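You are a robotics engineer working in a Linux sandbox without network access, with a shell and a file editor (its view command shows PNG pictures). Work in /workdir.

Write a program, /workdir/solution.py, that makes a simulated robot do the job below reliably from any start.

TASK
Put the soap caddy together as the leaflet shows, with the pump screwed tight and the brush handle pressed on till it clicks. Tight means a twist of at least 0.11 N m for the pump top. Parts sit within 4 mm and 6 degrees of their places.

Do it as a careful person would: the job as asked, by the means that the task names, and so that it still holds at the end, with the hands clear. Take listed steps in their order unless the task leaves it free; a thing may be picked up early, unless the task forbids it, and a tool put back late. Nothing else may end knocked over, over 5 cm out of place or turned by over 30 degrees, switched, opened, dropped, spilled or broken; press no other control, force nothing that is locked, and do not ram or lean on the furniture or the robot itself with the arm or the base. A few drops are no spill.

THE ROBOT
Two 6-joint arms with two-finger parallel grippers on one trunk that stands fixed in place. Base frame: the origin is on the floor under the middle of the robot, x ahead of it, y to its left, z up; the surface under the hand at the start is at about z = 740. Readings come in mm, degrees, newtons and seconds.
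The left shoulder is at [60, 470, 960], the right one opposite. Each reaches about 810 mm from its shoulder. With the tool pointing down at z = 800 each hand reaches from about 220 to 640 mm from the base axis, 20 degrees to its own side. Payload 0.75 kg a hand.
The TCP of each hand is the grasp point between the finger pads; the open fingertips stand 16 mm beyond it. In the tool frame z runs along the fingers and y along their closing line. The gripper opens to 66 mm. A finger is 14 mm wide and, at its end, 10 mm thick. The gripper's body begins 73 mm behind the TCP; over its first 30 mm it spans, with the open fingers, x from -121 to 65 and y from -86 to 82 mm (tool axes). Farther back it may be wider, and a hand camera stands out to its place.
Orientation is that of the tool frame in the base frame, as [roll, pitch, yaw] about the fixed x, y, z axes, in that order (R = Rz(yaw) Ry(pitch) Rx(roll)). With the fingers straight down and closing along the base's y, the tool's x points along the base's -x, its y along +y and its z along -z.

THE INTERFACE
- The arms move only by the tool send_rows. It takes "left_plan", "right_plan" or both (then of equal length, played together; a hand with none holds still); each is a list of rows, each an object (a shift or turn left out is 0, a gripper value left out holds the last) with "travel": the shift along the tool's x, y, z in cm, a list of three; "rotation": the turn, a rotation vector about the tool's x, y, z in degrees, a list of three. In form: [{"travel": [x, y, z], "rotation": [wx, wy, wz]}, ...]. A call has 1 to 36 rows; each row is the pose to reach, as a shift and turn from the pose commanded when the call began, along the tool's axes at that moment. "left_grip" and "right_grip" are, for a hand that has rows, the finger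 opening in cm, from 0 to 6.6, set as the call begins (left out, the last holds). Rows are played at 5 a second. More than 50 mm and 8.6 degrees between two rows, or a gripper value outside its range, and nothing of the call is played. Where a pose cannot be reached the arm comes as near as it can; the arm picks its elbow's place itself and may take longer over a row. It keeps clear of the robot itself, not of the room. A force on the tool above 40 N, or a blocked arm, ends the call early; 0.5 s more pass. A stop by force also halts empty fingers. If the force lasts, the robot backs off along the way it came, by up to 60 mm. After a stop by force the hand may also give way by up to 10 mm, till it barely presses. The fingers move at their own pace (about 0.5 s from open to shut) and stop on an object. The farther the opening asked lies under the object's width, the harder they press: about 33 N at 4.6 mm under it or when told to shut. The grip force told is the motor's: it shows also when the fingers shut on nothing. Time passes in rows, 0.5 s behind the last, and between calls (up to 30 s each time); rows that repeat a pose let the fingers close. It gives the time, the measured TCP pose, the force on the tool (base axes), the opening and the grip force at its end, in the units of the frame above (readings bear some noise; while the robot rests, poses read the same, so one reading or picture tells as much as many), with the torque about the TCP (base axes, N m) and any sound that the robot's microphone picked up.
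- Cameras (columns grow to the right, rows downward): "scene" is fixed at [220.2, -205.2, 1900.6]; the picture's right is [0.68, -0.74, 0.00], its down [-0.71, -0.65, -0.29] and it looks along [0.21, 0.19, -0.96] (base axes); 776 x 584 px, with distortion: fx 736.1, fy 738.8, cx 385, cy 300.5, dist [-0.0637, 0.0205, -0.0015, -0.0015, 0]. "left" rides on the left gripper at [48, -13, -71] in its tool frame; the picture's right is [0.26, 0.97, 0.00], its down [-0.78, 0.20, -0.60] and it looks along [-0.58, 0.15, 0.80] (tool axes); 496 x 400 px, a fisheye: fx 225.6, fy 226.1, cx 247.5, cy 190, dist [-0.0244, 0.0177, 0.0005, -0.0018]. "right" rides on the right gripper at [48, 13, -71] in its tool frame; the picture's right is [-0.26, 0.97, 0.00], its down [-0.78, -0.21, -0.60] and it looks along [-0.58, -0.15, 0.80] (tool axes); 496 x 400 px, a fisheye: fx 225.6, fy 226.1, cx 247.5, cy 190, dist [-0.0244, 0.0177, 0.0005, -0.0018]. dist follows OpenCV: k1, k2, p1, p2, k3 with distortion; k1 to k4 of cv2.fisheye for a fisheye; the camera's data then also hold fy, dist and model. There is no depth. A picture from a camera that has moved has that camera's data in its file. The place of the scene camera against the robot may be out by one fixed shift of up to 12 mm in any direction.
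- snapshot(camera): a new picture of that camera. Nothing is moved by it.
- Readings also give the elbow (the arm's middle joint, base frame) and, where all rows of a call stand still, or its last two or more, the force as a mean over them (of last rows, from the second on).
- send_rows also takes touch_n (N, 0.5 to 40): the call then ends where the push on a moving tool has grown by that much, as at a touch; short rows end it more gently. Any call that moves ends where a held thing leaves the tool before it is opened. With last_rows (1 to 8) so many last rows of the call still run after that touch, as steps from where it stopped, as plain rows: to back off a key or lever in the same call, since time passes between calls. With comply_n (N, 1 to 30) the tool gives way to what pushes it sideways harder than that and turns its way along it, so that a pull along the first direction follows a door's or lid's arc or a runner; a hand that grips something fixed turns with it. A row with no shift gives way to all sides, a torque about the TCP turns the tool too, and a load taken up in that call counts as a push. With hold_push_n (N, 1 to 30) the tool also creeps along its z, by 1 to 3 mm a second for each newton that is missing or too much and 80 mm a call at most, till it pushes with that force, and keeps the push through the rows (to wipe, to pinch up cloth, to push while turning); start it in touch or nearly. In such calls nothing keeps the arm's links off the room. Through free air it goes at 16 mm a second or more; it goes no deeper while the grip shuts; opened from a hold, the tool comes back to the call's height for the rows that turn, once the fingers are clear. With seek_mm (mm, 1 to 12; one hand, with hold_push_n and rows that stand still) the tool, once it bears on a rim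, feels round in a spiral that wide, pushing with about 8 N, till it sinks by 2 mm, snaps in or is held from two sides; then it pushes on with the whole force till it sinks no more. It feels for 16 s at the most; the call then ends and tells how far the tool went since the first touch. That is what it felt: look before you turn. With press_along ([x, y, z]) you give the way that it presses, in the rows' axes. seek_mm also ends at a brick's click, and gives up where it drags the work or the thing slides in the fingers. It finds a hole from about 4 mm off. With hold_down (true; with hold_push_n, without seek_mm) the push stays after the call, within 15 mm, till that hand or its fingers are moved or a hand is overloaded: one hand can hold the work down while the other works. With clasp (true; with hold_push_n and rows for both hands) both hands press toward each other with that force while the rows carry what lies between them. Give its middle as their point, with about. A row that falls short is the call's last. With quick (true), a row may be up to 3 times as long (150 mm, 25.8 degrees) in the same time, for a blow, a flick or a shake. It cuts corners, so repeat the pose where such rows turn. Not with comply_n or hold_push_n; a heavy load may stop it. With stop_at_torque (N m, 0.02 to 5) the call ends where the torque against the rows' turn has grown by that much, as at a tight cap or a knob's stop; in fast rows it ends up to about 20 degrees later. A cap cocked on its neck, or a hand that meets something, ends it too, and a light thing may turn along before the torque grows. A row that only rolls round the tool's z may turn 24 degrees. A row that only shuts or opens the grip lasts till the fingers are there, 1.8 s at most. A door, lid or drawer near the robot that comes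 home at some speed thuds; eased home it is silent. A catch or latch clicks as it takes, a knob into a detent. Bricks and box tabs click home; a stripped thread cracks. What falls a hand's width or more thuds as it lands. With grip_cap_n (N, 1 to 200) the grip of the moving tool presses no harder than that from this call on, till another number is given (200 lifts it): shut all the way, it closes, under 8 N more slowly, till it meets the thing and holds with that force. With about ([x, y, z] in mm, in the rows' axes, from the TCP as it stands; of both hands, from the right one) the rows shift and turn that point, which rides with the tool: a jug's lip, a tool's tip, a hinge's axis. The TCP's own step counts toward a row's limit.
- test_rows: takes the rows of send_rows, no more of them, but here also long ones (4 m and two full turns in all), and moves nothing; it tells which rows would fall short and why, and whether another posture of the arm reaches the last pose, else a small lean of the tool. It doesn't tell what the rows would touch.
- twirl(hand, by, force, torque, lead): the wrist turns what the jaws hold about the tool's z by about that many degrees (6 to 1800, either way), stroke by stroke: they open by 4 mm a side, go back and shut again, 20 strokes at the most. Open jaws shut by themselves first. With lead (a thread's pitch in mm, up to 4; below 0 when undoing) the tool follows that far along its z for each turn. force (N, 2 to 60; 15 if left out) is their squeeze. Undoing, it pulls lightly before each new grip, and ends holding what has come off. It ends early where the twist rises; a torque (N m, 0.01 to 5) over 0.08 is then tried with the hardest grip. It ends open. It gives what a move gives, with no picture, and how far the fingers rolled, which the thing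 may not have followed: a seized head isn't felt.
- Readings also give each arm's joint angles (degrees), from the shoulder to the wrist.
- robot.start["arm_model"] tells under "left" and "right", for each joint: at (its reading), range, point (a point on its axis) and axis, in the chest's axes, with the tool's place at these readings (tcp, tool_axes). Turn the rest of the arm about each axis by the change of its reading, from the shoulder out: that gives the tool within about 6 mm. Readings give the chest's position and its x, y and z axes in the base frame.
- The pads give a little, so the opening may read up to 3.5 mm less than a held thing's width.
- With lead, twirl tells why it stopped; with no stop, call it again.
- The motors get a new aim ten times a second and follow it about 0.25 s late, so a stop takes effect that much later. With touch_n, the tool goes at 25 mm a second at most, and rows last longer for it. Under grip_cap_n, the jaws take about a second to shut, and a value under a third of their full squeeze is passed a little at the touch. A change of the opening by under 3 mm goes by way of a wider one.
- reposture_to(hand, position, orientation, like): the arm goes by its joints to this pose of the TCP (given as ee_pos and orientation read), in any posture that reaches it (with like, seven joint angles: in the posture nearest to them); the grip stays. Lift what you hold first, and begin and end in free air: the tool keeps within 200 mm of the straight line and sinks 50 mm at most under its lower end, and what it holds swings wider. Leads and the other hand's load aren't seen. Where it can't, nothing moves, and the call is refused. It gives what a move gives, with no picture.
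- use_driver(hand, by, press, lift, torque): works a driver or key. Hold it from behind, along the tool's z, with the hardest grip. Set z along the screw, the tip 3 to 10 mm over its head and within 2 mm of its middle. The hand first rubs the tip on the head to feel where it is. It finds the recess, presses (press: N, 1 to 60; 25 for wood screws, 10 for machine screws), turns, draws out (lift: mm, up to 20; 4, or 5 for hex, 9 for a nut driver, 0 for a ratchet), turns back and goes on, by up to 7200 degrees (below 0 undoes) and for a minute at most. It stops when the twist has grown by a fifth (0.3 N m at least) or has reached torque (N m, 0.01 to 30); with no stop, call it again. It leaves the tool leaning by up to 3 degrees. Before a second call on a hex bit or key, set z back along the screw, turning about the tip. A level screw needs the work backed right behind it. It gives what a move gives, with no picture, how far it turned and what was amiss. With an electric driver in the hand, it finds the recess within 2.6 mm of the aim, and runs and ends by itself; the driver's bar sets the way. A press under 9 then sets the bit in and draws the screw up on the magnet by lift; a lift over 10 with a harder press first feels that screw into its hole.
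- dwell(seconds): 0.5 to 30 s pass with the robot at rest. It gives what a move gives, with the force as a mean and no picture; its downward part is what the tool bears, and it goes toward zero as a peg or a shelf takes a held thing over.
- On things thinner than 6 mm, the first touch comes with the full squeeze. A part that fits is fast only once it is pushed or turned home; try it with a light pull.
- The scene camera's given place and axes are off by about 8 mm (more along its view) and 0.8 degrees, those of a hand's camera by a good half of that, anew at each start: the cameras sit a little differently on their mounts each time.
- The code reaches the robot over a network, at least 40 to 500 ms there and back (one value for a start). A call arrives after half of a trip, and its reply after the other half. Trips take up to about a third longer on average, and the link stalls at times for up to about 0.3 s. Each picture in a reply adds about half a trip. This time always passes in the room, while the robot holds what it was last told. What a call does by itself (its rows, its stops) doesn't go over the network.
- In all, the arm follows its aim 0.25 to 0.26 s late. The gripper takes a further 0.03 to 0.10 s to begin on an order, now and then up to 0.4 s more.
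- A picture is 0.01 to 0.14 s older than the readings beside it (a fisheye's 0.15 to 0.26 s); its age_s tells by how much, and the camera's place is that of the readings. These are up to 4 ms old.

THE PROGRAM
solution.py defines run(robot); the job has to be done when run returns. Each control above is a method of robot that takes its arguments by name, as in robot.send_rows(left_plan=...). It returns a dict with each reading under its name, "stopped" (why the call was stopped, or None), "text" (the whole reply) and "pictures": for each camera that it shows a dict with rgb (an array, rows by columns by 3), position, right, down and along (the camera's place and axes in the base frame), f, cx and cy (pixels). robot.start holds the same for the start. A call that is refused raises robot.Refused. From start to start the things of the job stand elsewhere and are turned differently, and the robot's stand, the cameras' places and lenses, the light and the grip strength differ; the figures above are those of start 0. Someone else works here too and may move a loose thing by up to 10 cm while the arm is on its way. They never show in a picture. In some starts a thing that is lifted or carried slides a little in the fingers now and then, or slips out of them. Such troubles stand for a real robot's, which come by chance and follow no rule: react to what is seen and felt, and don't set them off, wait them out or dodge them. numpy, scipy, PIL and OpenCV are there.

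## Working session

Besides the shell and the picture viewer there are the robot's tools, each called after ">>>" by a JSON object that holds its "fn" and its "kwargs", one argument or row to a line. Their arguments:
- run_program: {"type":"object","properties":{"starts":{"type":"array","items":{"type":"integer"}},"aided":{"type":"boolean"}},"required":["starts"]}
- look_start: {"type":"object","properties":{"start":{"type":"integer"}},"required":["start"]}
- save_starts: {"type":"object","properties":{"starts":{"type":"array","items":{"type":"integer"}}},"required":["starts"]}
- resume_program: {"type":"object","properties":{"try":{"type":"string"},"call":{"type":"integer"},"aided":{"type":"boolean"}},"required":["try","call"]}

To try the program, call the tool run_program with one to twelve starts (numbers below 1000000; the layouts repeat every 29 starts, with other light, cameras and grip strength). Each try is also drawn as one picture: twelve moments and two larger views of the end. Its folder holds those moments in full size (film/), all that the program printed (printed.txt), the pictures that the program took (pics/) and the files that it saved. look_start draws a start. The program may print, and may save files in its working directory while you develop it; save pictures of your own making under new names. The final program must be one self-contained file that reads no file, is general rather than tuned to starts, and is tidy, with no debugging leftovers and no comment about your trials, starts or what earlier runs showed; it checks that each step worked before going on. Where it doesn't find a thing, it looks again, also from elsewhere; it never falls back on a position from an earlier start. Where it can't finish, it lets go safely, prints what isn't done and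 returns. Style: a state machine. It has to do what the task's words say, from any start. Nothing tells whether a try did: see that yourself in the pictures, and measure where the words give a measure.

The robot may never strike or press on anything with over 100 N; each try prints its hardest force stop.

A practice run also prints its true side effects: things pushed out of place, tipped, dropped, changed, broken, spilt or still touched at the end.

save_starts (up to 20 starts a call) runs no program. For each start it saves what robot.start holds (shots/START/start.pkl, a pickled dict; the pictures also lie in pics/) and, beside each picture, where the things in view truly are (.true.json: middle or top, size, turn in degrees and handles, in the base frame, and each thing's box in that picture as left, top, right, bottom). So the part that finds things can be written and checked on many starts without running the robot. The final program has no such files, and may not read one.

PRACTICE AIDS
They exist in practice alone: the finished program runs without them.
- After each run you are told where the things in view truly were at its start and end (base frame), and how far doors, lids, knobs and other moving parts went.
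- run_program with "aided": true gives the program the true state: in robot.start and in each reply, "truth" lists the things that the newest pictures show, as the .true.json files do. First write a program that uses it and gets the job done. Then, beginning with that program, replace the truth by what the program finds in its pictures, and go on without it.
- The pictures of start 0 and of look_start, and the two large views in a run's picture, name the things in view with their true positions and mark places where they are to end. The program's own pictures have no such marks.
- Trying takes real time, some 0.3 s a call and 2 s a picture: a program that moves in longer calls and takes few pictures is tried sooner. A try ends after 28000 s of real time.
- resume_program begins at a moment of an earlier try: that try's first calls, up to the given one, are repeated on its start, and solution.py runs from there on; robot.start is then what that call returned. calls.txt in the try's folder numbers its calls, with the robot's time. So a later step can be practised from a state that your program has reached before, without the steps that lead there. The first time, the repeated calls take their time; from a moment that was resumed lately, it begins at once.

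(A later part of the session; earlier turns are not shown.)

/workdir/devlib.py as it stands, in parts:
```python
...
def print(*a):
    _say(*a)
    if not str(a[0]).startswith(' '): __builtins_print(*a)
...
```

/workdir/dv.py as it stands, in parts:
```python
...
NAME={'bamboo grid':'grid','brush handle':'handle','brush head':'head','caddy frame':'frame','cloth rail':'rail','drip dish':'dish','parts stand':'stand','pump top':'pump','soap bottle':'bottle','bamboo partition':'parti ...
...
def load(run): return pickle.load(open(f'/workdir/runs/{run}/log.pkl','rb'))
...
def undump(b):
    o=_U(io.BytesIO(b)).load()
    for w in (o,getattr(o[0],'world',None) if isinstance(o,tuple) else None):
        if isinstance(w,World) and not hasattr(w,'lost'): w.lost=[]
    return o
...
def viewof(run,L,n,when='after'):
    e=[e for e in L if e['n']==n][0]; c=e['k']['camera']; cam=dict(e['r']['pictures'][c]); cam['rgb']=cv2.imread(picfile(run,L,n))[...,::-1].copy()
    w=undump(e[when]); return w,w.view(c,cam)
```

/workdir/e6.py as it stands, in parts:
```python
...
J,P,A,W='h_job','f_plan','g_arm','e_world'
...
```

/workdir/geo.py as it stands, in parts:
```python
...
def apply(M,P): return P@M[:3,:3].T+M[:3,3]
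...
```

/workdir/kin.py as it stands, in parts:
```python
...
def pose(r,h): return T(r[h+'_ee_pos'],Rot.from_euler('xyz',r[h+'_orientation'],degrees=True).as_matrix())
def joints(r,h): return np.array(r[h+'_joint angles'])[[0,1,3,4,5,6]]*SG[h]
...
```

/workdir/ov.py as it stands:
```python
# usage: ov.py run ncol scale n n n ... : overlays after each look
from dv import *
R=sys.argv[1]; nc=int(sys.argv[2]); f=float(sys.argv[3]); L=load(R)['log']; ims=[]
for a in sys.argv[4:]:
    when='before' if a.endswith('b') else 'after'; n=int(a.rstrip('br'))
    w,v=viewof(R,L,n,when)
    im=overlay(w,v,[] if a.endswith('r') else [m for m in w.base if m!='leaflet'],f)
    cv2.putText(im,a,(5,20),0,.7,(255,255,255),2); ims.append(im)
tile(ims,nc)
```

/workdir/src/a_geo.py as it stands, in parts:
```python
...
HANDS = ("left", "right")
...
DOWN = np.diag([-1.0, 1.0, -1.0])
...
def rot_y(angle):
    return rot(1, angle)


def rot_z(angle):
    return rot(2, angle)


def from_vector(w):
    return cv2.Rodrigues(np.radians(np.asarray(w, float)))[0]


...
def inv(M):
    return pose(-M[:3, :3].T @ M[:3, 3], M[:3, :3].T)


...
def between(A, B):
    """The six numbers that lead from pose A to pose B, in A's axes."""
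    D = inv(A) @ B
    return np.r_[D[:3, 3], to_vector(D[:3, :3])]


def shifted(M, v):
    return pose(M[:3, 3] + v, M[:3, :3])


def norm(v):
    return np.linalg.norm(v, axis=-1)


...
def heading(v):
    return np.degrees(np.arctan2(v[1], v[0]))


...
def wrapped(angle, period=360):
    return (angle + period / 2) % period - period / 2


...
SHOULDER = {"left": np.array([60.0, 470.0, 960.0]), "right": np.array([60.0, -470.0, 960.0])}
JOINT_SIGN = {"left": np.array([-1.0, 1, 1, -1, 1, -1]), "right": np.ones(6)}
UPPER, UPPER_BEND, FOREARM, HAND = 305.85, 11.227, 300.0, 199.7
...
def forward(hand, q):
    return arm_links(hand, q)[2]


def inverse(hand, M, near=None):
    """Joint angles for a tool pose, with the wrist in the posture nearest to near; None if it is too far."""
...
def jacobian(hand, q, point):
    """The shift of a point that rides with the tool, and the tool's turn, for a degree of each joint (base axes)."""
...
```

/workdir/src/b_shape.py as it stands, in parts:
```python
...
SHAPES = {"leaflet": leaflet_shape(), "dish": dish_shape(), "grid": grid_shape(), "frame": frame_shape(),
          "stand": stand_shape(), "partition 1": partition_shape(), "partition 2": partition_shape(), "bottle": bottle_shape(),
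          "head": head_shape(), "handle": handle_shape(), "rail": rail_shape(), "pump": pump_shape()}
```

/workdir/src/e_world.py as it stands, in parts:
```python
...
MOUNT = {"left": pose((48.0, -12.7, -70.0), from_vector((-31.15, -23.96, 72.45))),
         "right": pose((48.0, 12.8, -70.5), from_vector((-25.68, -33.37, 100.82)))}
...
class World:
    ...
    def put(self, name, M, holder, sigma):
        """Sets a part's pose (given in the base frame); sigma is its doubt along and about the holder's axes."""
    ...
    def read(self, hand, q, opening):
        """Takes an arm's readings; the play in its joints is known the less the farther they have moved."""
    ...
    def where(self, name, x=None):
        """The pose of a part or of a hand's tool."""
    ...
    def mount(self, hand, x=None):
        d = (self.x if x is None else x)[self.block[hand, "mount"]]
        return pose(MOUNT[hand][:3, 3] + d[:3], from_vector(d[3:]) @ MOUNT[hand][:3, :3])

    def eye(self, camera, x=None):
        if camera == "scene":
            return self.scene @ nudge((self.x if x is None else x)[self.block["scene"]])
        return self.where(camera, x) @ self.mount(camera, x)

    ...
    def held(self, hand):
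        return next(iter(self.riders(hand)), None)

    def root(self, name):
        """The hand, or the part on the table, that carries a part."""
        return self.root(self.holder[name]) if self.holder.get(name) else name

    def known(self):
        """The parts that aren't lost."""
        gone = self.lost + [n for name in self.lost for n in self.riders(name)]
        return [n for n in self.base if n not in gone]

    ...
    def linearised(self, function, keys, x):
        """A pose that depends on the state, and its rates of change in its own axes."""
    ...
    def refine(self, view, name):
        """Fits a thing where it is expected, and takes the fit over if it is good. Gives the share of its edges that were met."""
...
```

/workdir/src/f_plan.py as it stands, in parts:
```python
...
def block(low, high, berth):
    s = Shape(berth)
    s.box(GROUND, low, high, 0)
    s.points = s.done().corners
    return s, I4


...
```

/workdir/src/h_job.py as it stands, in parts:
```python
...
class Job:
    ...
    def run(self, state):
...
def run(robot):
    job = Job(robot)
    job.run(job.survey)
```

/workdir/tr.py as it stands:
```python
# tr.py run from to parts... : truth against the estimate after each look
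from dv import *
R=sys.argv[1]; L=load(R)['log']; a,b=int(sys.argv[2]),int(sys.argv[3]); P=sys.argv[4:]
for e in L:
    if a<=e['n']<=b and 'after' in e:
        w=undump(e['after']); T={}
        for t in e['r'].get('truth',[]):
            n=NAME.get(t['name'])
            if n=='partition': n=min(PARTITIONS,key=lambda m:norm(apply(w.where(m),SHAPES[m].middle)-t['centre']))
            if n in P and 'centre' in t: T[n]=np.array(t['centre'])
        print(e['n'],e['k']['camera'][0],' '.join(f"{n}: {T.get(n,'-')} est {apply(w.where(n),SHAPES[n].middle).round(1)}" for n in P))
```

```bash
cd /workdir; export OMP_NUM_THREADS=1 OPENBLAS_NUM_THREADS=1; cat > tk.py <<'E'
from dv import *
from scipy.optimize import least_squares
for R in sys.argv[1:]:
  out=pickle.load(open(f'/tmp/tc_{R}.pkl','rb'))
  for h in HANDS:
    o=[x for x in out if x[1]==h and len(x[5])>=2 and np.median(list(x[5].values()))>.85]; m=o[-1][4]; fm=m[:3,3]-MOUNT[h][:3,3]
    def res(p,free):
        Mm=pose(m[:3,3]+(p[6:9] if free==1 else 0),from_vector(p[9:12])@m[:3,:3])
        return np.r_[np.concatenate([between(E,shifted(forward(h,q+p[:6]),p[6:9]*(free==2))@Mm)/([1]*3+[.3]*3) for _,_,q,E,_,_ in o]),p[9:12]/.4,p[6:9]/20]
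    for free in (0,1,2):
        r=least_squares(res,np.zeros(12),args=(free,))
        print(R,h[0],len(o),'fingers',fm.round(1),['fixed','mount','base '][free],'joints',r.x[:6].round(1),'d',r.x[6:9].round(1),'rms',np.sqrt(np.mean(r.fun[:-6].reshape(-1,6)**2,0)).round(1))
E
python tk.py 037_start5156
```

```text
037_start5156 l 8 fingers [ 5.2  0.1 -5.7] fixed joints [ 1.6  0.9 -1.6 -2.6  2.9  0.6] d [0. 0. 0.] rms [1.7 1.1 2.5 1.4 1.4 1. ]
037_start5156 l 8 fingers [ 5.2  0.1 -5.7] mount joints [ 1.6  0.7 -1.7 -2.7  3.2 -0.2] d [-0.5  1.5  2. ] rms [1.7 1.1 2.  1.6 1.1 1.1]
037_start5156 l 8 fingers [ 5.2  0.1 -5.7] base  joints [ 0.5 -0.  -0.5 -2.9  3.  -1. ] d [10.9  4.8 -1.8] rms [1.2 1.4 1.7 0.4 0.9 0.5]
037_start5156 r 9 fingers [-5.7 -5.4 10.2] fixed joints [-0.2 -1.6  2.7  2.7 -4.1  3. ] d [ 0. -0.  0.] rms [2.4 2.5 2.5 1.4 1.3 0.7]
037_start5156 r 9 fingers [-5.7 -5.4 10.2] mount joints [-0.3 -1.2  2.9  2.7 -4.6  2.4] d [ 0.9  1.  -4.7] rms [2.2 1.9 1.5 1.6 1.7 1. ]
037_start5156 r 9 fingers [-5.7 -5.4 10.2] base  joints [-0.1  0.8 -1.5  2.6 -2.5  2.7] d [-9.5 -9.  -0.7] rms [1.3 0.6 0.6 0.8 0.8 0.6]
```

```bash
cd /workdir; export OMP_NUM_THREADS=1 OPENBLAS_NUM_THREADS=1; cat > tc.py <<'E'
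# tc.py run.. : true camera poses of looks in diverse postures, from parts fixed at the truth
from dv import *
def truecams(R,count=26):
    D=load(R); L=D['log']; C=[]
    for e in L:
        if 'after' in e and e['k']['camera']!='scene':
            w=undump(e['after']); h=e['k']['camera']
            if not w.held(h): C.append((e,h,w.q[h]))
    pick=[]
    for h in HANDS:
        c=[x for x in C if x[1]==h]; p=c[:3]
        while len(p)<min(len(c),count//2): p.append(max(c,key=lambda x:min(norm((x[2]-y[2])*[2,2,2,1,1,.5]) for y in p)))
        pick+=p
    out=[]
    for e,h,q in pick:
        T={NAME.get(t['name']):t for t in e['r'].get('truth',[]) if 'size' in t and t.get('tilt')==0}
        w,v=viewof(R,L,e['n']); old={n:w.where(n) for n in w.base}; shift=[]; use=[]
        for n in ('dish','grid','frame','stand','bottle','head','handle'):
            if n in T and n in w.known() and w.root(n) not in HANDS:
                M=old[n]; mid=apply(M,SHAPES[n].middle); d=T[n]['centre']-mid
                if norm(d)>25: continue
                yaw=heading(M[:3,0])
                if n in('dish','grid','frame','stand'): yaw+=wrapped(T[n]['yaw']-yaw,90)
                use.append((n,pose(T[n]['centre'],rot_z(yaw))@pose(-SHAPES[n].middle))); shift.append(d*[1,1,0])
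        if len(use)<2: continue
        q0=w.joints(h); qn=inverse(h,shifted(w.where(h),np.mean(shift,0)),q0)
        if qn is None: continue
        for n,M in use: w.put(n,M,None,[.4,.4,.2,.1,.1,.3])
        w.x[w.block[h,'play']]+=qn-q0
        for rep in range(2):
            for k in ((h,'play'),(h,'joints'),(h,'mount')): 
                i=w.block[k]; w.P[i]=0; w.P[:,i]=0
            J=np.linalg.inv(jacobian(h,w.joints(h),w.eye(h)[:3,3]))*([2.5]*3+[.6]*3); i=w.block[h,'play']; w.P[np.ix_(i,i)]=J@J.T
            s={n:w.refine(v,n) for n,_ in use}
        E,H=w.linearised(lambda y:w.eye(h,y),[(h,'play')],w.x)
        out.append((e['n'],h,w.q[h].copy(),E,w.mount(h),{k:x for k,x in s.items() if x>0},H@w.P@H.T))
    return out
for R in sys.argv[1:]:
    pickle.dump(truecams(R),open(f'/tmp/tc_{R}.pkl','wb')); print(R,flush=True)
E
cd runs; ls -d 037*; cd ..; (timeout 560 python tc.py 037_start5156 037_start124 037_start116 037_start79 037_start86 & timeout 560 python tc.py 037_start117 037_start123 037_start125 037_start127 037_start129; wait)
```

```text
037_start116
037_start117
037_start123
037_start124
037_start125
037_start127
037_start129
037_start5156
037_start79
037_start86
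037_start5156
037_start117
037_start124
037_start123
037_start116
037_start125
037_start79
037_start127
037_start86
037_start129
```

```bash
cd /workdir; export OMP_NUM_THREADS=1 OPENBLAS_NUM_THREADS=1; cat > tk.py <<'E'
from dv import *
import glob
from scipy.optimize import least_squares
def fk(h,q,g):
    base=from_vector(g['tilt'])@rot_z(q[0]); fore=base@rot_y(q[1]+q[2]); R=fore@rot_z(q[3])@rot_y(q[4])@rot_z(q[5])
    el=SHOULDER[h]+g['base']+(UPPER+g['len'][0])*(base@rot_y(q[1]+UPPER_BEND))[:,2]; wr=el+(FOREARM+g['len'][1])*fore[:,2]
    return pose(wr+(HAND+g['len'][2])*R[:,2],R)
MODELS={'plain':[], 'base':['base'],'len':['len'],'tilt':['tilt'],'gain':['gain','gain2'],'base+tilt':['base','tilt'],'base+len':['base','len'],'mount':['mount']}
tot={m:[] for m in MODELS}
for f in sorted(glob.glob('/tmp/tc_037*.pkl')):
  out=pickle.load(open(f,'rb'))
  for h in HANDS:
    o=[x for x in out if x[1]==h and len(x[5])>=2 and np.median(list(x[5].values()))>.88]
    if len(o)<6: continue
    m=o[-1][4]; W=[]
    for x in o:
        J=jacobian(h,x[2],x[3][:3,3]); J=np.r_[x[3][:3,:3].T@J[:3],x[3][:3,:3].T@J[3:]]*.1
        W.append(np.linalg.inv(np.linalg.cholesky(x[6]+J@J.T+np.diag([.3]*3+[.1]*3)**2)))
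    for name,keys in MODELS.items():
        def res(p):
            g={k:np.zeros(3) for k in('base','len','tilt','gain','gain2','mount')}
            for i,k in enumerate(keys): g[k]=p[9+3*i:12+3*i]
            Mm=pose(m[:3,3]+g['mount'],from_vector(p[6:9])@m[:3,:3])
            return np.r_[np.concatenate([w@between(x[3],fk(h,x[2]+p[:6]+x[2]*np.r_[g['gain'],g['gain2']]/100,g)@Mm) for w,x in zip(W,o)]),p[6:9]/.4,p[9:]/20]
        r=least_squares(res,np.zeros(9+3*len(keys)),loss='soft_l1',f_scale=2)
        c=np.sqrt(2*r.cost/(6*len(o))); tot[name].append(c)
        if name in sys.argv[1:]: print(f[12:-4],h[0],len(o),name,'joints',r.x[:6].round(1),'d',r.x[9:].round(1),f'{tot["plain"][-1]:.2f} -> {c:.2f}')
print({m:round(float(np.mean(v)),2) for m,v in tot.items()})
E
python tk.py base
```

```text
start116 l 13 base joints [ 1.7 -0.4  0.4 -5.8 -0.8  2.2] d [0.5 5.7 0.7] 0.83 -> 0.56
start116 r 13 base joints [ 0.   0.1  0.3 -0.2 -0.7 -3.8] d [-0.5 -0.4  0.8] 0.63 -> 0.63
start117 l 10 base joints [ 0.7 -0.2 -0.1 -2.7  0.1 -2.1] d [ 0.9  3.1 -0.8] 0.99 -> 0.80
start117 r 11 base joints [ 0.1  0.   0.1 -0.  -1.  -1.3] d [-2.  -0.6  1. ] 0.82 -> 0.77
start123 l 12 base joints [-0.8  0.4 -0.2  2.6  0.2  2.1] d [ 0.6 -1.1  1.4] 0.81 -> 0.71
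start123 r 11 base joints [ 1.6 -0.6  0.8 -6.3 -1.4 -1. ] d [-4.9  7.  -4.7] 1.37 -> 0.92
start124 l 11 base joints [ 2.2 -0.3  0.  -6.6  0.6  0.5] d [ 1.8  4.7 -1.1] 0.86 -> 0.60
start124 r 13 base joints [-0.1  0.3 -0.3  0.2 -1.  -2.5] d [-4.3 -1.8  1.8] 1.17 -> 0.99
start125 r 13 base joints [-0.3 -0.1  0.2  0.6  1.4 -2.1] d [5.2 0.1 0.4] 0.99 -> 0.65
start127 l 8 base joints [-0.7 -0.2  0.3  1.9  0.4 -0.1] d [ 3.6 -1.2 -0.9] 0.92 -> 0.70
start127 r 7 base joints [-0.7  0.4 -0.6  2.4  3.4 -2.6] d [ 8.7 -1.5  1.5] 1.33 -> 0.66
start129 l 8 base joints [-0.6  0.2 -0.2  2.   0.4  3.2] d [-0.5 -1.2  0.6] 0.69 -> 0.65
start129 r 10 base joints [ 0.3  0.2 -0.5 -0.7 -0.1 -1.1] d [-2.1  0.6 -1.6] 0.77 -> 0.63
start5156 l 8 base joints [ 1.  -0.5  0.5 -2.9  2.4 -0.5] d [ 8.8  0.5 -0.8] 1.21 -> 0.76
start5156 r 8 base joints [-0.9  1.3 -1.1  2.7 -3.6  2.3] d [-15.1  -4.6   5.4] 1.45 -> 0.84
start79 l 10 base joints [-1.8  0.5  0.   7.  -0.7 -0.6] d [-1.9 -7.6  1.4] 1.57 -> 1.07
start79 r 10 base joints [-0.8  0.2 -0.2  3.5 -1.8  2. ] d [-4.8 -6.1  2.1] 1.41 -> 0.84
start86 l 10 base joints [ 0.9 -0.2  0.2 -3.8  0.7 -2.3] d [4.3 4.4 0.9] 1.03 -> 0.69
start86 r 8 base joints [ 0.   0.6 -0.5 -0.1  2.3  2.1] d [ 6.2 -1.5  3.7] 1.50 -> 1.02
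{'plain': 1.07, 'base': 0.76, 'len': 0.92, 'tilt': 0.99, 'gain': 0.99, 'base+tilt': 0.71, 'base+len': 0.73, 'mount': 1.02}
```

```bash
cd /workdir; export OMP_NUM_THREADS=1 OPENBLAS_NUM_THREADS=1; cat > t.py <<'E'
import sys; sys.argv=['x']
s=open('tk.py').read().replace("MODELS={","MODELS={'plain':[],'base':['base']};X={").replace("        if name in sys.argv","        if name=='base': FIT.append((f,h,r.x))\n        if name in sys.argv")
FIT=[]; exec(s)
for P in ((330,127,1035),(330,200,900),(400,190,960),(400,100,800),(400,300,800),(450,470,800),(330,-50,800),(400,470,950)):
    E=[]
    for f,h,x in FIT:
        u=1 if h=='left' else -1
        M=pose((P[0],u*P[1],P[2]),DOWN); q=inverse(h,M)
        T=shifted(forward(h,q+x[:6]),x[9:12]); E.append((T[:3,3]-M[:3,3])*[1,u,1])
    print(P,np.mean(E,0).round(1),np.std(E,0).round(1))
X=np.array([np.r_[x[:6]*JOINT_SIGN[h],x[9:12]*[1,1 if h=='right' else -1,1]] for f,h,x in FIT])
print(X.mean(0),np.sqrt((X**2).mean(0))); print(np.corrcoef(X.T).round(1))
E
python t.py
```

```text
{'plain': 1.07, 'base': 0.76}
(330, 127, 1035) [-0.   0.3  0.7] [3.6 4.3 1.5]
(330, 200, 900) [0.1 0.2 0.7] [2.5 3.6 1.5]
(400, 190, 960) [0.1 0.2 0.7] [2.3 3.2 1.5]
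(400, 100, 800) [0.3 0.6 0.5] [1.8 4.2 1.5]
(400, 300, 800) [0.4 0.5 0.5] [0.7 2.6 1.3]
(450, 470, 800) [0.5 0.7 0.5] [1.3 1.9 1.3]
(330, -50, 800) [0.2 0.8 0.5] [3.2 5.1 1.8]
(400, 470, 950) [0.6 0.1 0.8] [1.4 2.2 1.7]
[-0.18  0.08 -0.06  0.55  0.05 -0.56  0.23 -0.84  0.63] [1.01 0.46 0.44 3.53 1.59 2.05 5.44 3.71 2.17]
[[ 1.   0.1  0.1 -1.  -0.1 -0.2 -0.2  0.9 -0.2]
 [ 0.1  1.  -0.9 -0.1 -0.3  0.2 -0.5 -0.1  0.8]
 [ 0.1 -0.9  1.  -0.2  0.1 -0.2  0.3  0.3 -0.7]
 [-1.  -0.1 -0.2  1.   0.1  0.2  0.2 -0.9  0.2]
 [-0.1 -0.3  0.1  0.1  1.  -0.1  1.   0.  -0.2]
 [-0.2  0.2 -0.2  0.2 -0.1  1.  -0.1 -0.3  0.2]
 [-0.2 -0.5  0.3  0.2  1.  -0.1  1.   0.  -0.2]
 [ 0.9 -0.1  0.3 -0.9  0.  -0.3  0.   1.  -0.4]
 [-0.2  0.8 -0.7  0.2 -0.2  0.2 -0.2 -0.4  1. ]]
```

```bash
cd /workdir; export OMP_NUM_THREADS=1 OPENBLAS_NUM_THREADS=1; cat > t.py <<'E'
import sys; sys.argv=['x']
s=open('tk.py').read().replace("MODELS={","MODELS={'plain':[],'base':['base']};X={").replace("        if name in sys.argv","        if name=='base': FIT.append((f,h,r.x))\n        if name in sys.argv")
FIT=[]; exec(s)
X=np.array([np.r_[x[:6],x[9:12]] for f,h,x in FIT])
for sel in (np.ones(len(X),bool),np.array([h=='left' for _,h,_ in FIT]),np.array([h!='left' for _,h,_ in FIT])):
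    A=np.c_[X[sel,3:6],np.ones(sel.sum())]; B=np.linalg.lstsq(A,X[sel],rcond=None)[0]
    print(B.round(2)); print('rest',(X[sel]-A@B).std(0))
E
python t.py
```

```text
{'plain': 1.07, 'base': 0.76}
[[-0.28  0.09 -0.06  1.    0.   -0.   -0.14 -0.98  0.31]
 [ 0.01 -0.05 -0.   -0.    1.    0.    3.19  0.15 -0.07]
 [ 0.02  0.03 -0.05  0.    0.    1.   -0.14 -0.09  0.25]
 [ 0.02  0.12 -0.09  0.   -0.   -0.   -0.01 -0.44  0.8 ]]
rest [0.13 0.29 0.36 0.   0.   0.   1.59 1.17 1.62]
[[-0.29  0.06 -0.02  1.   -0.   -0.   -0.13 -0.92  0.09]
 [ 0.04 -0.09  0.05 -0.    1.   -0.    2.7  -0.59 -0.44]
 [ 0.01  0.02 -0.03  0.   -0.    1.   -0.28  0.03  0.09]
 [ 0.02 -0.    0.08  0.    0.   -0.    0.97  0.16  0.38]]
rest [0.16 0.15 0.21 0.   0.   0.   1.23 1.01 0.74]
[[-0.27  0.11 -0.12  1.    0.    0.   -0.04 -1.19  0.76]
 [ 0.   -0.02 -0.03  0.    1.    0.    3.1   0.23 -0.02]
 [ 0.01  0.07 -0.08  0.    0.    1.   -0.33 -0.23  0.33]
 [ 0.    0.27 -0.25 -0.   -0.   -0.   -0.87 -0.75  1.14]]
rest [0.09 0.3  0.33 0.   0.   0.   1.46 0.64 1.38]
```

```bash
cd /workdir; export OMP_NUM_THREADS=1 OPENBLAS_NUM_THREADS=1; cp -r src src_v4; cat src/c_hand.py; grep -v -E '^    arrive' runs/037_start116/trace.txt | cut -c1-200 | sed -n '1,75p'
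```

```text
from b_shape import *
FINGER_TIP = np.array([(8.4, 0.7, 17.2), (-1.4, 0.1, 15.8), (-1.4, 2, 15.8)])
FINGER_WINDOW = np.array([(0.2, 2.8, -6.2), (-11.2, 5.7, -39.9)])
FINGER_KNEE = np.array([(19.3, 23.55, -36), (19.3, 5.6, -36), (-19.75, 5.2, -36), (-19.75, 22, -36)])
FINGER_ROOT = np.array([(x, y, z) for x, z in ((26, -55), (-25.5, -55), (21, -74), (-21, -74)) for y in (6.8, 27)])


@functools.lru_cache(maxsize=None)
def finger_shape(opening):
    s = Shape()
    for u in SIDES:
        tip, knee, root, window = ((p + [0, opening / 2, 0]) * [1, u, 1] for p in (FINGER_TIP, FINGER_KNEE, FINGER_ROOT, FINGER_WINDOW))
        s.solid(ROBOT, np.r_[tip, knee])
        s.solid(ROBOT, np.r_[knee, root])
        s.box(GROUND, (-7.3, u * opening / 2, -12), (7.3, u * (opening / 2 + 9.5), 16.5), 0)
        s.line(0.75 * tip[0] + 0.25 * tip[1], 0.25 * tip[0] + 0.75 * tip[1], 1.5)
        s.line(0.97 * tip[1] + 0.03 * knee[2], knee[2], 2)
        s.line(0.3 * tip[0] + 0.7 * knee[0], 0.96 * tip[0] + 0.04 * knee[0], 2)
        s.line(*window, 2)
    return s.done()


def body_shape(side):
    """The gripper behind its fingers, with the lens on that side."""
    s = Shape(berth=5)
    s.box(ROBOT, (-21, -84, -104), (19, 84, -73), 0)
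    s.box(ROBOT, (-38, -42, -116), (32, 42, -80), 0)
    s.box(ROBOT, (-121, -24, -152), (-68, 24, -96), 0)
    s.box(ROBOT, (-68, -22, -142), (-30, 22, -112), 0)
    s.box(ROBOT, (32, 0, -100), (65, 27 * side, -71), 0)
    s.turned(ROBOT, [(36, -HAND - 20), (36, -116)], step=0)
    return s.done()


def link_shape():
    s = Shape(berth=15)
    s.turned(ROBOT, [(38, -20), (38, 320)], step=0)
    return s.done()


BODY, LINK = {"left": body_shape(-1), "right": body_shape(1)}, link_shape()


def arm_things(hand, q, opening):
    """Shape and pose of an arm's fingers, gripper, forearm and upper arm."""
    elbow, wrist, M = arm_links(hand, q)
    links = [(LINK, pose(a, rot_z(q[0]) @ rot_y(pitch))) for a, pitch in ((elbow, q[1] + q[2]), (SHOULDER[hand], q[1] + UPPER_BEND))]
    return [(finger_shape(round(4 * opening) / 4), M), (BODY[hand], M)] + links
0 survey None t=0 real=0
3 calibrate None t=8 real=212
   look 5 left 0.7s frame 0.95/5 dish 0.93/1 rail 0.98/0 pump 0.93/1 grid 0.97/0
   look 7 left 1.4s frame 0.92/1 rail 0.99/0 grid 0.98/1 dish 0.91/1
   look 9 left 3.7s dish 0.95/0 frame 0.94/0 rail 0.97/1 grid 0.97/0 stand 0.86/0 bottle 0.96/1
   look 12 right 1.2s dish 0.94/2 bottle 0.98/5 stand 0.88/1 grid 0.94/1 head 0.97/0 pump 0.92/1 p2 0.91/0
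   look 14 right 0.7s stand 0.94/1 grid 0.93/1 bottle 0.88/1 dish 0.98/1 pump 0.90/2 head 0.96/0 p1 0.96/0
   look 16 right 2.8s dish 0.97/0 stand 0.95/1 frame 0.90/1 grid 0.98/0 bottle 0.88/0 rail 0.99/0 head 0.98/0 p2 0.98/0 p1 0.96/0
17 choose None t=81 real=295
18 approach grid t=81 real=309 left cost 4.0 z [-0.4  0.  -0.9] at [ 6.7  0.  17.7] w 57.8 to dish False
   look 20 left 3.5s grid 1.00/1 dish 0.98/1 stand 0.81/0 p1 0.84/0 head 0.86/0 pump 0.99/3
   look 22 left 2.3s grid 0.98/0 dish 0.92/3 stand 0.93/1 p1 1.00/1 head 0.77/1 p2 0.99/1
   look 24 left 0.8s grid 0.97/1 dish 0.93/7 stand 0.94/1 p1 1.00/1 head 0.76/0
24 grip grid t=96 real=335
  width 56.7 of 57.8 [-1.3 -0.6  0.4  0.   0.   0.1]
27 lift grid t=102 real=341
   look 29 left 1.1s grid 0.95/0 dish 0.92/2 stand 0.96/3 p1 0.96/0 head 0.71/0 p2 1.00/0
  slid [ 1.1  0.1  0.1  0.5  0.1 -0.1] sunk 11.296549972507195 10.506764247113313
29 carry grid t=104 real=348
30 watch grid t=109 real=354
31 insert grid t=117 real=370
   look 32 left 0.2s grid 0.89/0 dish -
   look 33 right 1.0s dish 0.97/1 grid 0.97/4 head 0.57/3 frame 0.88/1 rail 0.98/2 bottle 0.43/3
   look 36 left 0.5s grid 0.85/1 dish 0.92/2 bottle 0.94/2
   look 37 right 0.8s grid 0.99/1 dish 0.96/1 head 0.53/4 frame 0.90/2 bottle 0.42/1
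  hover [ 0.2 -0.2 22.9  0.6 -0.3  0.1] [0.3 0.2 0.2 0.4 0.2 0.1]
  settled [ 0.4  0.  20.4  0.2 -0.1 -0.1]
  lowered 3.0 [-0.  -0.1  4.9 -0.2  0.   0.1]
  lowered 0.0 [ 0.9  0.8  4.3 -0.  -0.4  0.4]
42 press grid t=134 real=401
   look 44 left 0.4s dish 0.91/1 grid 0.85/4 bottle 0.91/2
   look 45 right 0.5s dish 0.97/0 grid 0.91/1 head 0.57/5 frame 0.91/1
  pressed [ 0.5  0.7  3.6 -0.3  0.1  0. ] [-1.3, 1.0, 2.6] 0
45 release grid t=135 real=409
49 check grid t=141 real=416
   look 50 left 1.2s grid 0.91/5 dish 0.98/19 bottle 0.95/1
   look 51 right 2.9s grid 0.92/2 dish 0.98/1 head 0.59/4 frame 0.88/0 rail 0.98/1
  placed grid [ 0.2  1.1  6.4  1.1 -1.2 -0.1]
51 choose grid t=141 real=426
52 approach grid t=141 real=433 right cost 0.6 z [ 0.  0. -1.] at [ 0.   0.  17.7] w 57.8 to dish False
   look 55 right 0.6s grid 0.95/6 dish 0.98/17 frame 0.87/2 rail 0.98/2
   look 57 right 0.5s grid 0.90/3 dish 0.97/8 frame 0.94/7 rail 0.95/4
   look 59 right 2.4s grid 0.91/2 dish 0.99/6 rail 0.97/1 frame 0.99/2
59 grip grid t=162 real=457
  width 0.0 of 57.8 [-1.3  0.1  0.1  0.  -0.1 -0.1]
In grip: the fingers missed the grid
63 recover grid t=170 real=462
67 choose grid t=176 real=465
68 approach grid t=176 real=474 left cost 0.7 z [ 0.  0. -1.] at [ 0.   0.  17.7] w 57.8 to dish False
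   look 71 left 0.4s grid 0.92/1 dish 0.99/3 bottle 0.88/1 head 0.82/1
   look 73 left 1.0s grid 0.93/1 dish 0.97/0 bottle 0.96/2 head 0.70/1
   look 75 left 0.9s grid 0.92/3 dish 0.96/2 bottle 0.99/1
75 grip grid t=194 real=494
  width 0.0 of 57.8 [-1.4  1.4  0.5 -0.3 -0.3 -0.1]
In grip: the fingers missed the grid
78 recover grid t=200 real=499
82 choose grid t=205 real=504
83 approach grid t=205 real=510 left cost 0.9 z [ 0.  0. -1.] at [ 0.   0.  17.7] w 57.8 to dish False
   look 85 left 1.0s grid 0.96/3 dish 0.95/3 rail 0.99/0 frame 0.90/0
   look 87 left 0.4s grid 0.93/4 dish 0.97/4 rail 0.98/0
   look 89 left 0.5s grid 0.95/5 dish 0.96/2 rail 0.95/1
89 grip grid t=219 real=526
  width 0.1 of 57.8 [1.4 0.2 0.1 0.  0.3 0. ]
In grip: the fingers missed the grid
92 recover grid t=224 real=530
96 choose grid t=230 real=535
97 approach grid t=230 real=540 right cost 1.3 z [ 0.4  0.  -0.9] at [-6.7  0.  17.7] w 57.8 to dish False
   look 100 right 1.6s grid 0.97/3 dish 0.91/9 rail 0.58/4 frame 0.94/14
   look 102 right 0.9s grid 0.97/6 dish 0.62/15 frame 0.93/25 rail 0.76/12
   look 104 right 1.6s grid 0.94/4 dish 0.67/2 frame 0.90/18 rail 0.85/4
104 grip grid t=248 real=562
  width 56.9 of 57.8 [-0.7 -0.9 -0.8  0.1 -0.1  0.4]
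107 lift grid t=254 real=567
   look 109 right 1.4s grid 0.94/6 frame 0.95/1 rail 0.92/5 dish 0.57/4
  slid [-0.6 -0.1 -4.2 -0.  -1.8  0.1] sunk 5.29233343174837 10.506764247113313
```

```bash
cd /workdir; export OMP_NUM_THREADS=1 OPENBLAS_NUM_THREADS=1; python tr.py 037_start116 28 112 grid dish; python ov.py 037_start116 3 1.25 44 45 50 51 55 59
```

```text
29 l grid: [486.   8. 776.] est [488.7   5.1 776.6] dish: [365.   6. 758.] est [366.6   1.8 757.9]
32 l grid: [350.   6. 811.] est [352.9   3.  810.5] dish: [365.   6. 758.] est [366.6   1.8 757.9]
33 r grid: [350.   6. 811.] est [350.8   3.4 808.2] dish: [365.   6. 758.] est [366.8   2.4 757.9]
36 l grid: [352.   8. 777.] est [352.8   4.5 776.8] dish: [365.   6. 758.] est [366.4   2.5 757.9]
37 r grid: [351.   8. 777.] est [352.9   5.  776.8] dish: [365.   6. 758.] est [366.7   2.8 758. ]
44 l grid: [352.   8. 754.] est [353.5   5.  757.5] dish: [365.   6. 758.] est [366.7   3.1 757.9]
45 r grid: [352.   8. 754.] est [353.5   5.3 757.6] dish: [365.   6. 758.] est [366.6   3.4 757.9]
50 l grid: [352.   8. 754.] est [353.9   4.6 760.5] dish: [365.   6. 758.] est [366.3   3.5 758. ]
51 r grid: [352.   8. 754.] est [353.9   5.1 760.4] dish: [365.   6. 758.] est [366.3   3.4 757.9]
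55 r grid: [352.   8. 754.] est [353.9   8.2 761.4] dish: [365.   6. 758.] est [366.6   4.5 758. ]
57 r grid: [352.   8. 754.] est [354.7   8.9 761.8] dish: [365.   6. 758.] est [367.    4.9 757.9]
59 r grid: [352.   8. 754.] est [355.    9.1 762.1] dish: [365.   6. 758.] est [367.    4.7 757.9]
71 l grid: [352.   8. 754.] est [354.5   7.1 762.4] dish: [365.   6. 758.] est [367.1   4.4 758. ]
73 l grid: [352.   8. 754.] est [354.6   7.5 762.6] dish: [365.   6. 758.] est [367.    4.2 758. ]
75 l grid: [352.   8. 754.] est [354.7   7.8 762.4] dish: [365.   6. 758.] est [367.1   4.3 758. ]
85 l grid: [352.   8. 754.] est [353.6   7.4 762.8] dish: [365.   6. 758.] est [367.1   4.1 758. ]
87 l grid: [352.   8. 754.] est [353.8   6.9 763.1] dish: [365.   6. 758.] est [367.5   3.7 758. ]
89 l grid: [352.   8. 754.] est [353.5   6.4 763.1] dish: [365.   6. 758.] est [367.6   3.6 758. ]
100 r grid: [352.   8. 754.] est [352.    3.2 762.5] dish: [365.   6. 758.] est [367.6   3.4 758. ]
102 r grid: [352.   8. 754.] est [350.8   1.4 761.7] dish: [365.   6. 758.] est [366.9   2.5 758. ]
104 r grid: [352.   8. 754.] est [349.7   0.2 761.8] dish: [365.   6. 758.] est [365.6   1.6 758. ]
109 r grid: [352.  10. 790.] est [352.2  -0.6 792.4] dish: [365.   6. 758.] est [365.7   1.5 758. ]
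```

View /workdir/v/a.png

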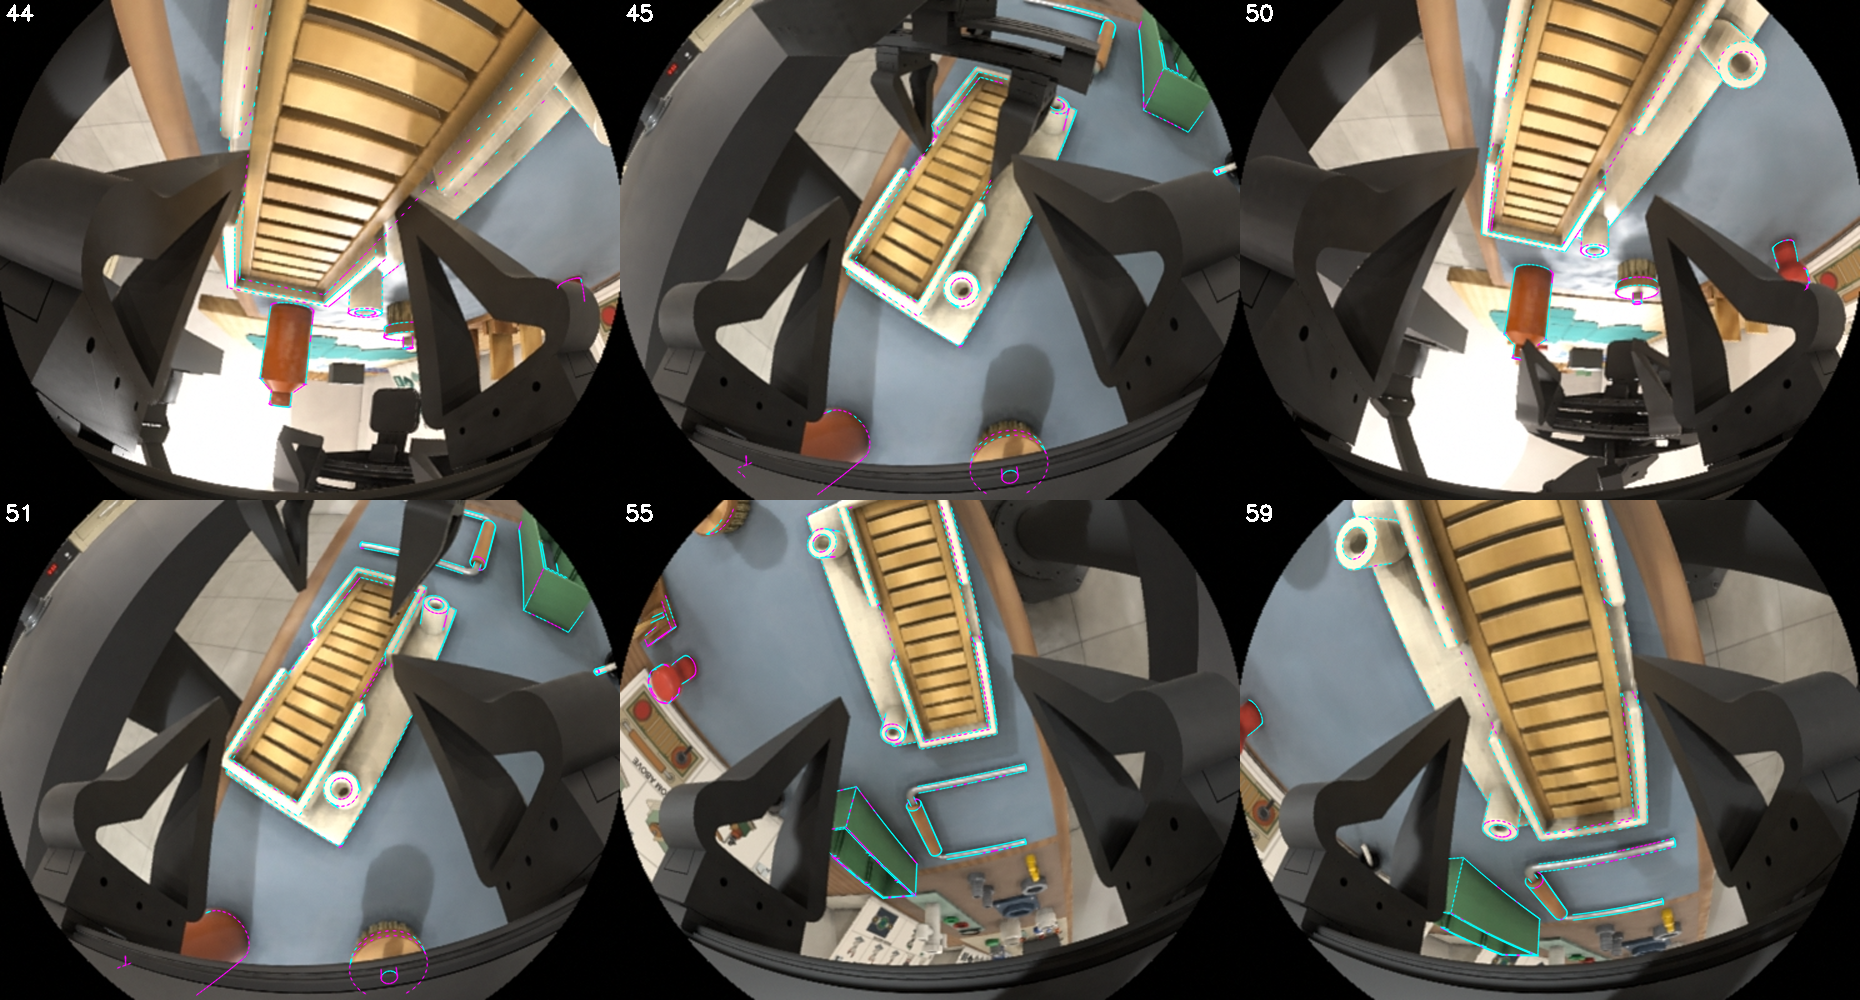

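```bash
cd /workdir; export OMP_NUM_THREADS=1 OPENBLAS_NUM_THREADS=1; for d in runs/037*; do echo $d; grep -v -E '^    arrive|^   look' $d/trace.txt | sed -n '/approach grid/,/placed grid/p' | grep -E 'approach|settled|lowered|pressed|placed' | head -6| cut -c1-110; done; grep -n -A32 'def grid_shape\|def dish_shape' src/b_shape.py | head -70; grep -n "^DISH_FLOOR\|DISH_FLOOR =" src/*.py
```

```text
runs/037_start116
18 approach grid t=81 real=309 left cost 4.0 z [-0.4  0.  -0.9] at [ 6.7  0.  17.7] w 57.8 to dish False
  settled [ 0.4  0.  20.4  0.2 -0.1 -0.1]
  lowered 3.0 [-0.  -0.1  4.9 -0.2  0.   0.1]
  lowered 0.0 [ 0.9  0.8  4.3 -0.  -0.4  0.4]
  pressed [ 0.5  0.7  3.6 -0.3  0.1  0. ] [-1.3, 1.0, 2.6] 0
  placed grid [ 0.2  1.1  6.4  1.1 -1.2 -0.1]
runs/037_start117
41 approach grid t=143 real=421 left cost 2.6 z [-0.4  0.  -0.9] at [ 6.7  0.  17.7] w 57.8 to dish False
  settled [ 0.3  0.5 20.2 -0.1  0.  -0. ]
  lowered 3.0 [ 0.6  0.2  3.  -0.  -0.3 -0. ]
  lowered 0.0 [ 0.8 -0.4  1.5  0.1 -0.2  0. ]
  pressed [ 1.5 -0.1  1.3 -0.5  0.8 -0.3] [-0.5, -0.2, 0.0] 0
  placed grid [ 1.8 -0.   0.3 -0.7  1.  -0.2]
runs/037_start123
18 approach grid t=87 real=329 left cost 1.8 z [-0.3  0.  -1. ] at [ 4.5  0.  18. ] w 57.8 to dish False
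  settled [ 0.1  0.1 20.3  0.2  0.1  0.1]
  lowered 3.0 [ 0.2  0.2  3.3  0.1  0.2 -0.2]
  lowered 0.0 [-0.2 -0.9 -0.5 -0.2  0.2 -0.1]
  pressed [-0.3 -0.5 -0.8 -0.2 -0.2 -0.1] [-2.0, 2.6, 2.0] 0
  placed grid [ 1.1 -0.9  0.1  0.5 -0.  -0. ]
runs/037_start124
18 approach grid t=84 real=303 left cost 1.2 z [ 0.1  0.  -1. ] at [-2.3  0.  18. ] w 57.8 to dish False
  settled [ 0.4 -0.1 20.6 -0.1 -0.1 -0.1]
  lowered 3.0 [ 0.5 -0.7  4.6 -0.1 -0.  -0.1]
  lowered 0.0 [ 0.7 -0.5  4.4 -0.  -0.  -0.1]
  pressed [ 0.2  0.1  2.5 -0.1  0.5 -0.1] [-0.9, 0.9, 12.1] 0
  placed grid [ 0.9 -1.7  3.   0.9  0.7 -0.3]
runs/037_start125
18 approach grid t=82 real=314 left cost 1.1 z [ 0.1  0.  -1. ] at [-2.3  0.  18. ] w 57.8 to dish False
  settled [ 0.2  0.2 20.2 -0.1 -0.1 -0.1]
  lowered 3.0 [-1.9 -0.5  2.7 -0.2  0.3 -0. ]
  lowered 0.0 [ 0.  -0.2 -0.2 -0.2  0.1 -0.1]
  pressed [-0.1 -0.3 -0.5 -0.4  0.1 -0.1] [0.2, 1.0, 1.9] 0
  placed grid [ 1.3 -1.4  1.5 -0.5  0.4 -0.2]
runs/037_start127
18 approach grid t=84 real=358 right cost 10.0 z [ 0.5  0.  -0.8] at [-8.7  0.  17.1] w 57.8 to dish False
  settled [ 0.2 -0.1 21.1  0.1 -0.2  0.1]
  lowered 3.0 [ 1.1 -0.5  1.6 -0.2 -0.2 -0. ]
  lowered 0.0 [ 0.5  0.2  0.6 -0.  -0.   0.3]
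  pressed [ 0.3 -0.1 -0.9 -0.   0.2  0.2] [-0.5, -0.1, 8.9] 0
  placed grid [ 0.4 -1.6  0.6  0.2  1.2  0.2]
runs/037_start129
18 approach grid t=83 real=324 right cost 1.8 z [ 0.3  0.  -1. ] at [-4.5  0.  18. ] w 57.8 to dish False
  settled [-0.4  0.4 21.4 -0.  -0.2 -0.2]
  lowered 3.0 [ 0.4 -0.7  4.3 -0.3 -0.2 -0. ]
  lowered 0.0 [ 0.   0.1  0.5  0.  -0.  -0.1]
  pressed [ 0.1  0.6 -0.4  0.  -0.3 -0. ] [-1.1, -1.2, 0.3] 0
  placed grid [-0.1  0.5 -0.1 -0.1 -0.1 -0. ]
runs/037_start5156
44 approach grid t=210 real=531 right cost 1.8 z [ 0.3  0.  -1. ] at [-4.5  0.  18. ] w 57.8 to dish False
In approach: the right arm has no clear way
runs/037_start79
18 approach grid t=78 real=319 right cost 11.4 z [ 0.5  0.  -0.8] at [-68.7   0.   17.1] w 57.8 to None True
34 approach grid t=133 real=394 left cost 1.0 z [-0.5  0.  -0.8] at [ 8.7  0.  17.1] w 57.8 to dish False
  settled [-0.4  0.4 19.7  0.  -0.1  0.1]
  lowered 3.0 [-0.4 -0.5  2.9 -0.2  0.2  0.1]
  lowered 0.0 [ 0.3 -0.4  0.7  0.  -0.  -0.2]
  pressed [-0.1 -0.2 -0.2 -0.   0.4  0. ] [0.4, -1.3, 2.0] 0
runs/037_start86
57 approach grid t=265 real=585 left cost 6.5 z [ 0.5  0.  -0.8] at [-8.7  0.  17.1] w 57.8 to dish False
  settled [ 0.1 -0.1 20.4  0.1  0.1 -0.1]
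  lowered 3.0 [ 1.   0.8  2.8  0.3  0.2 -0.2]
  lowered 0.0 [ 1.  -0.2 -0.1  0.  -0.  -0.2]
  pressed [ 0.5 -0.8 -0.4  0.1  1.   0. ] [0.2, 1.7, 9.0] 0
  placed grid [ 0.8 -0.4  0.3 -0.  -0.2  0.2]
131:def dish_shape():
132-    s = Shape()
133-    s.box(CREAM, (-113, -52, 0), (113, 52, 8))
134-    for u in SIDES:
135-        s.box(CREAM, (u * 101.2, CELL_Y - 35.5, 8), (u * 108.1, CELL_Y + 35.5, 26.9), 0)
136-        for x, y in ((101.2, 30.2), (108.1, 35.5)):
137-            s.line((u * x, CELL_Y - y, 26.9), (u * x, CELL_Y + y, 26.9))
138-            for v in SIDES:
139-                s.line((u * 23.3, CELL_Y + v * y, 26.9), (u * x, CELL_Y + v * y, 26.9))
140-                s.line((u * 23.3, CELL_Y + v * y, 8), (u * 23.3, CELL_Y + v * y, 26.9))
141-        for v in SIDES:
142-            s.box(CREAM, (u * 23.3, CELL_Y + v * 30.2, 8), (u * 108.1, CELL_Y + v * 35.5, 26.9), 0)
143-        socket = pose((u * SOCKET_X, SOCKET_Y, 0))
144-        s.turned(CREAM, [(10.4, 8), (10.4, SOCKET_TOP)], socket)
145-        s.circle(10.4, SOCKET_TOP, socket)
146-        s.circle(6.2, SOCKET_TOP, socket)
147-    return s.done()
148-
149-
150:def grid_shape():
151-    s = Shape()
152-    s.box(BAMBOO, (-100, -28.9, 0), (100, 28.9, 8))
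153-    return s.done()
154-
155-
156-def frame_shape():
157-    s = Shape()
158-    for u in SIDES:
159-        s.box(GREEN, (-100, u * 26.3, 0), (100, u * 28.9, 60), 0)
160-        s.box(GREEN, (u * 97.5, -28.9, 0), (u * 100, 28.9, 60), 0)
161-        for z, (x, y) in itertools.product((0, 60), ((100, 28.9), (97.5, 26.3))):
162-            s.line((-x, u * y, z), (x, u * y, z))
163-            s.line((u * x, -y, z), (u * x, y, z))
164-        for v in SIDES:
165-            s.line((u * 100, v * 28.9, 0), (u * 100, v * 28.9, 60))
166-            for w in SIDES:
167-                s.box(GREEN, (u * SLOT_X + w * 3.3, v * 22.8, 0), (u * SLOT_X + w * 5.7, v * 26.3, 59.2), 0)
168-                s.line((u * SLOT_X + w * 3.3, v * 22.8, 59.2), (u * SLOT_X + w * 3.3, v * 26.3, 59.2))
169-    return s.done()
170-
171-
172-def partition_shape():
173-    s = Shape()
174-    s.box(BAMBOO, (-2.5, -25.5, 0), (2.5, 25.5, 74), 4)
175-    return s.done()
176-
177-
178-STAND_SLOTS = (pose((-50.1, 0, 8)), pose((-5.0, 0, 8)))
179-
180-
181-def stand_shape():
182-    s = Shape()
```

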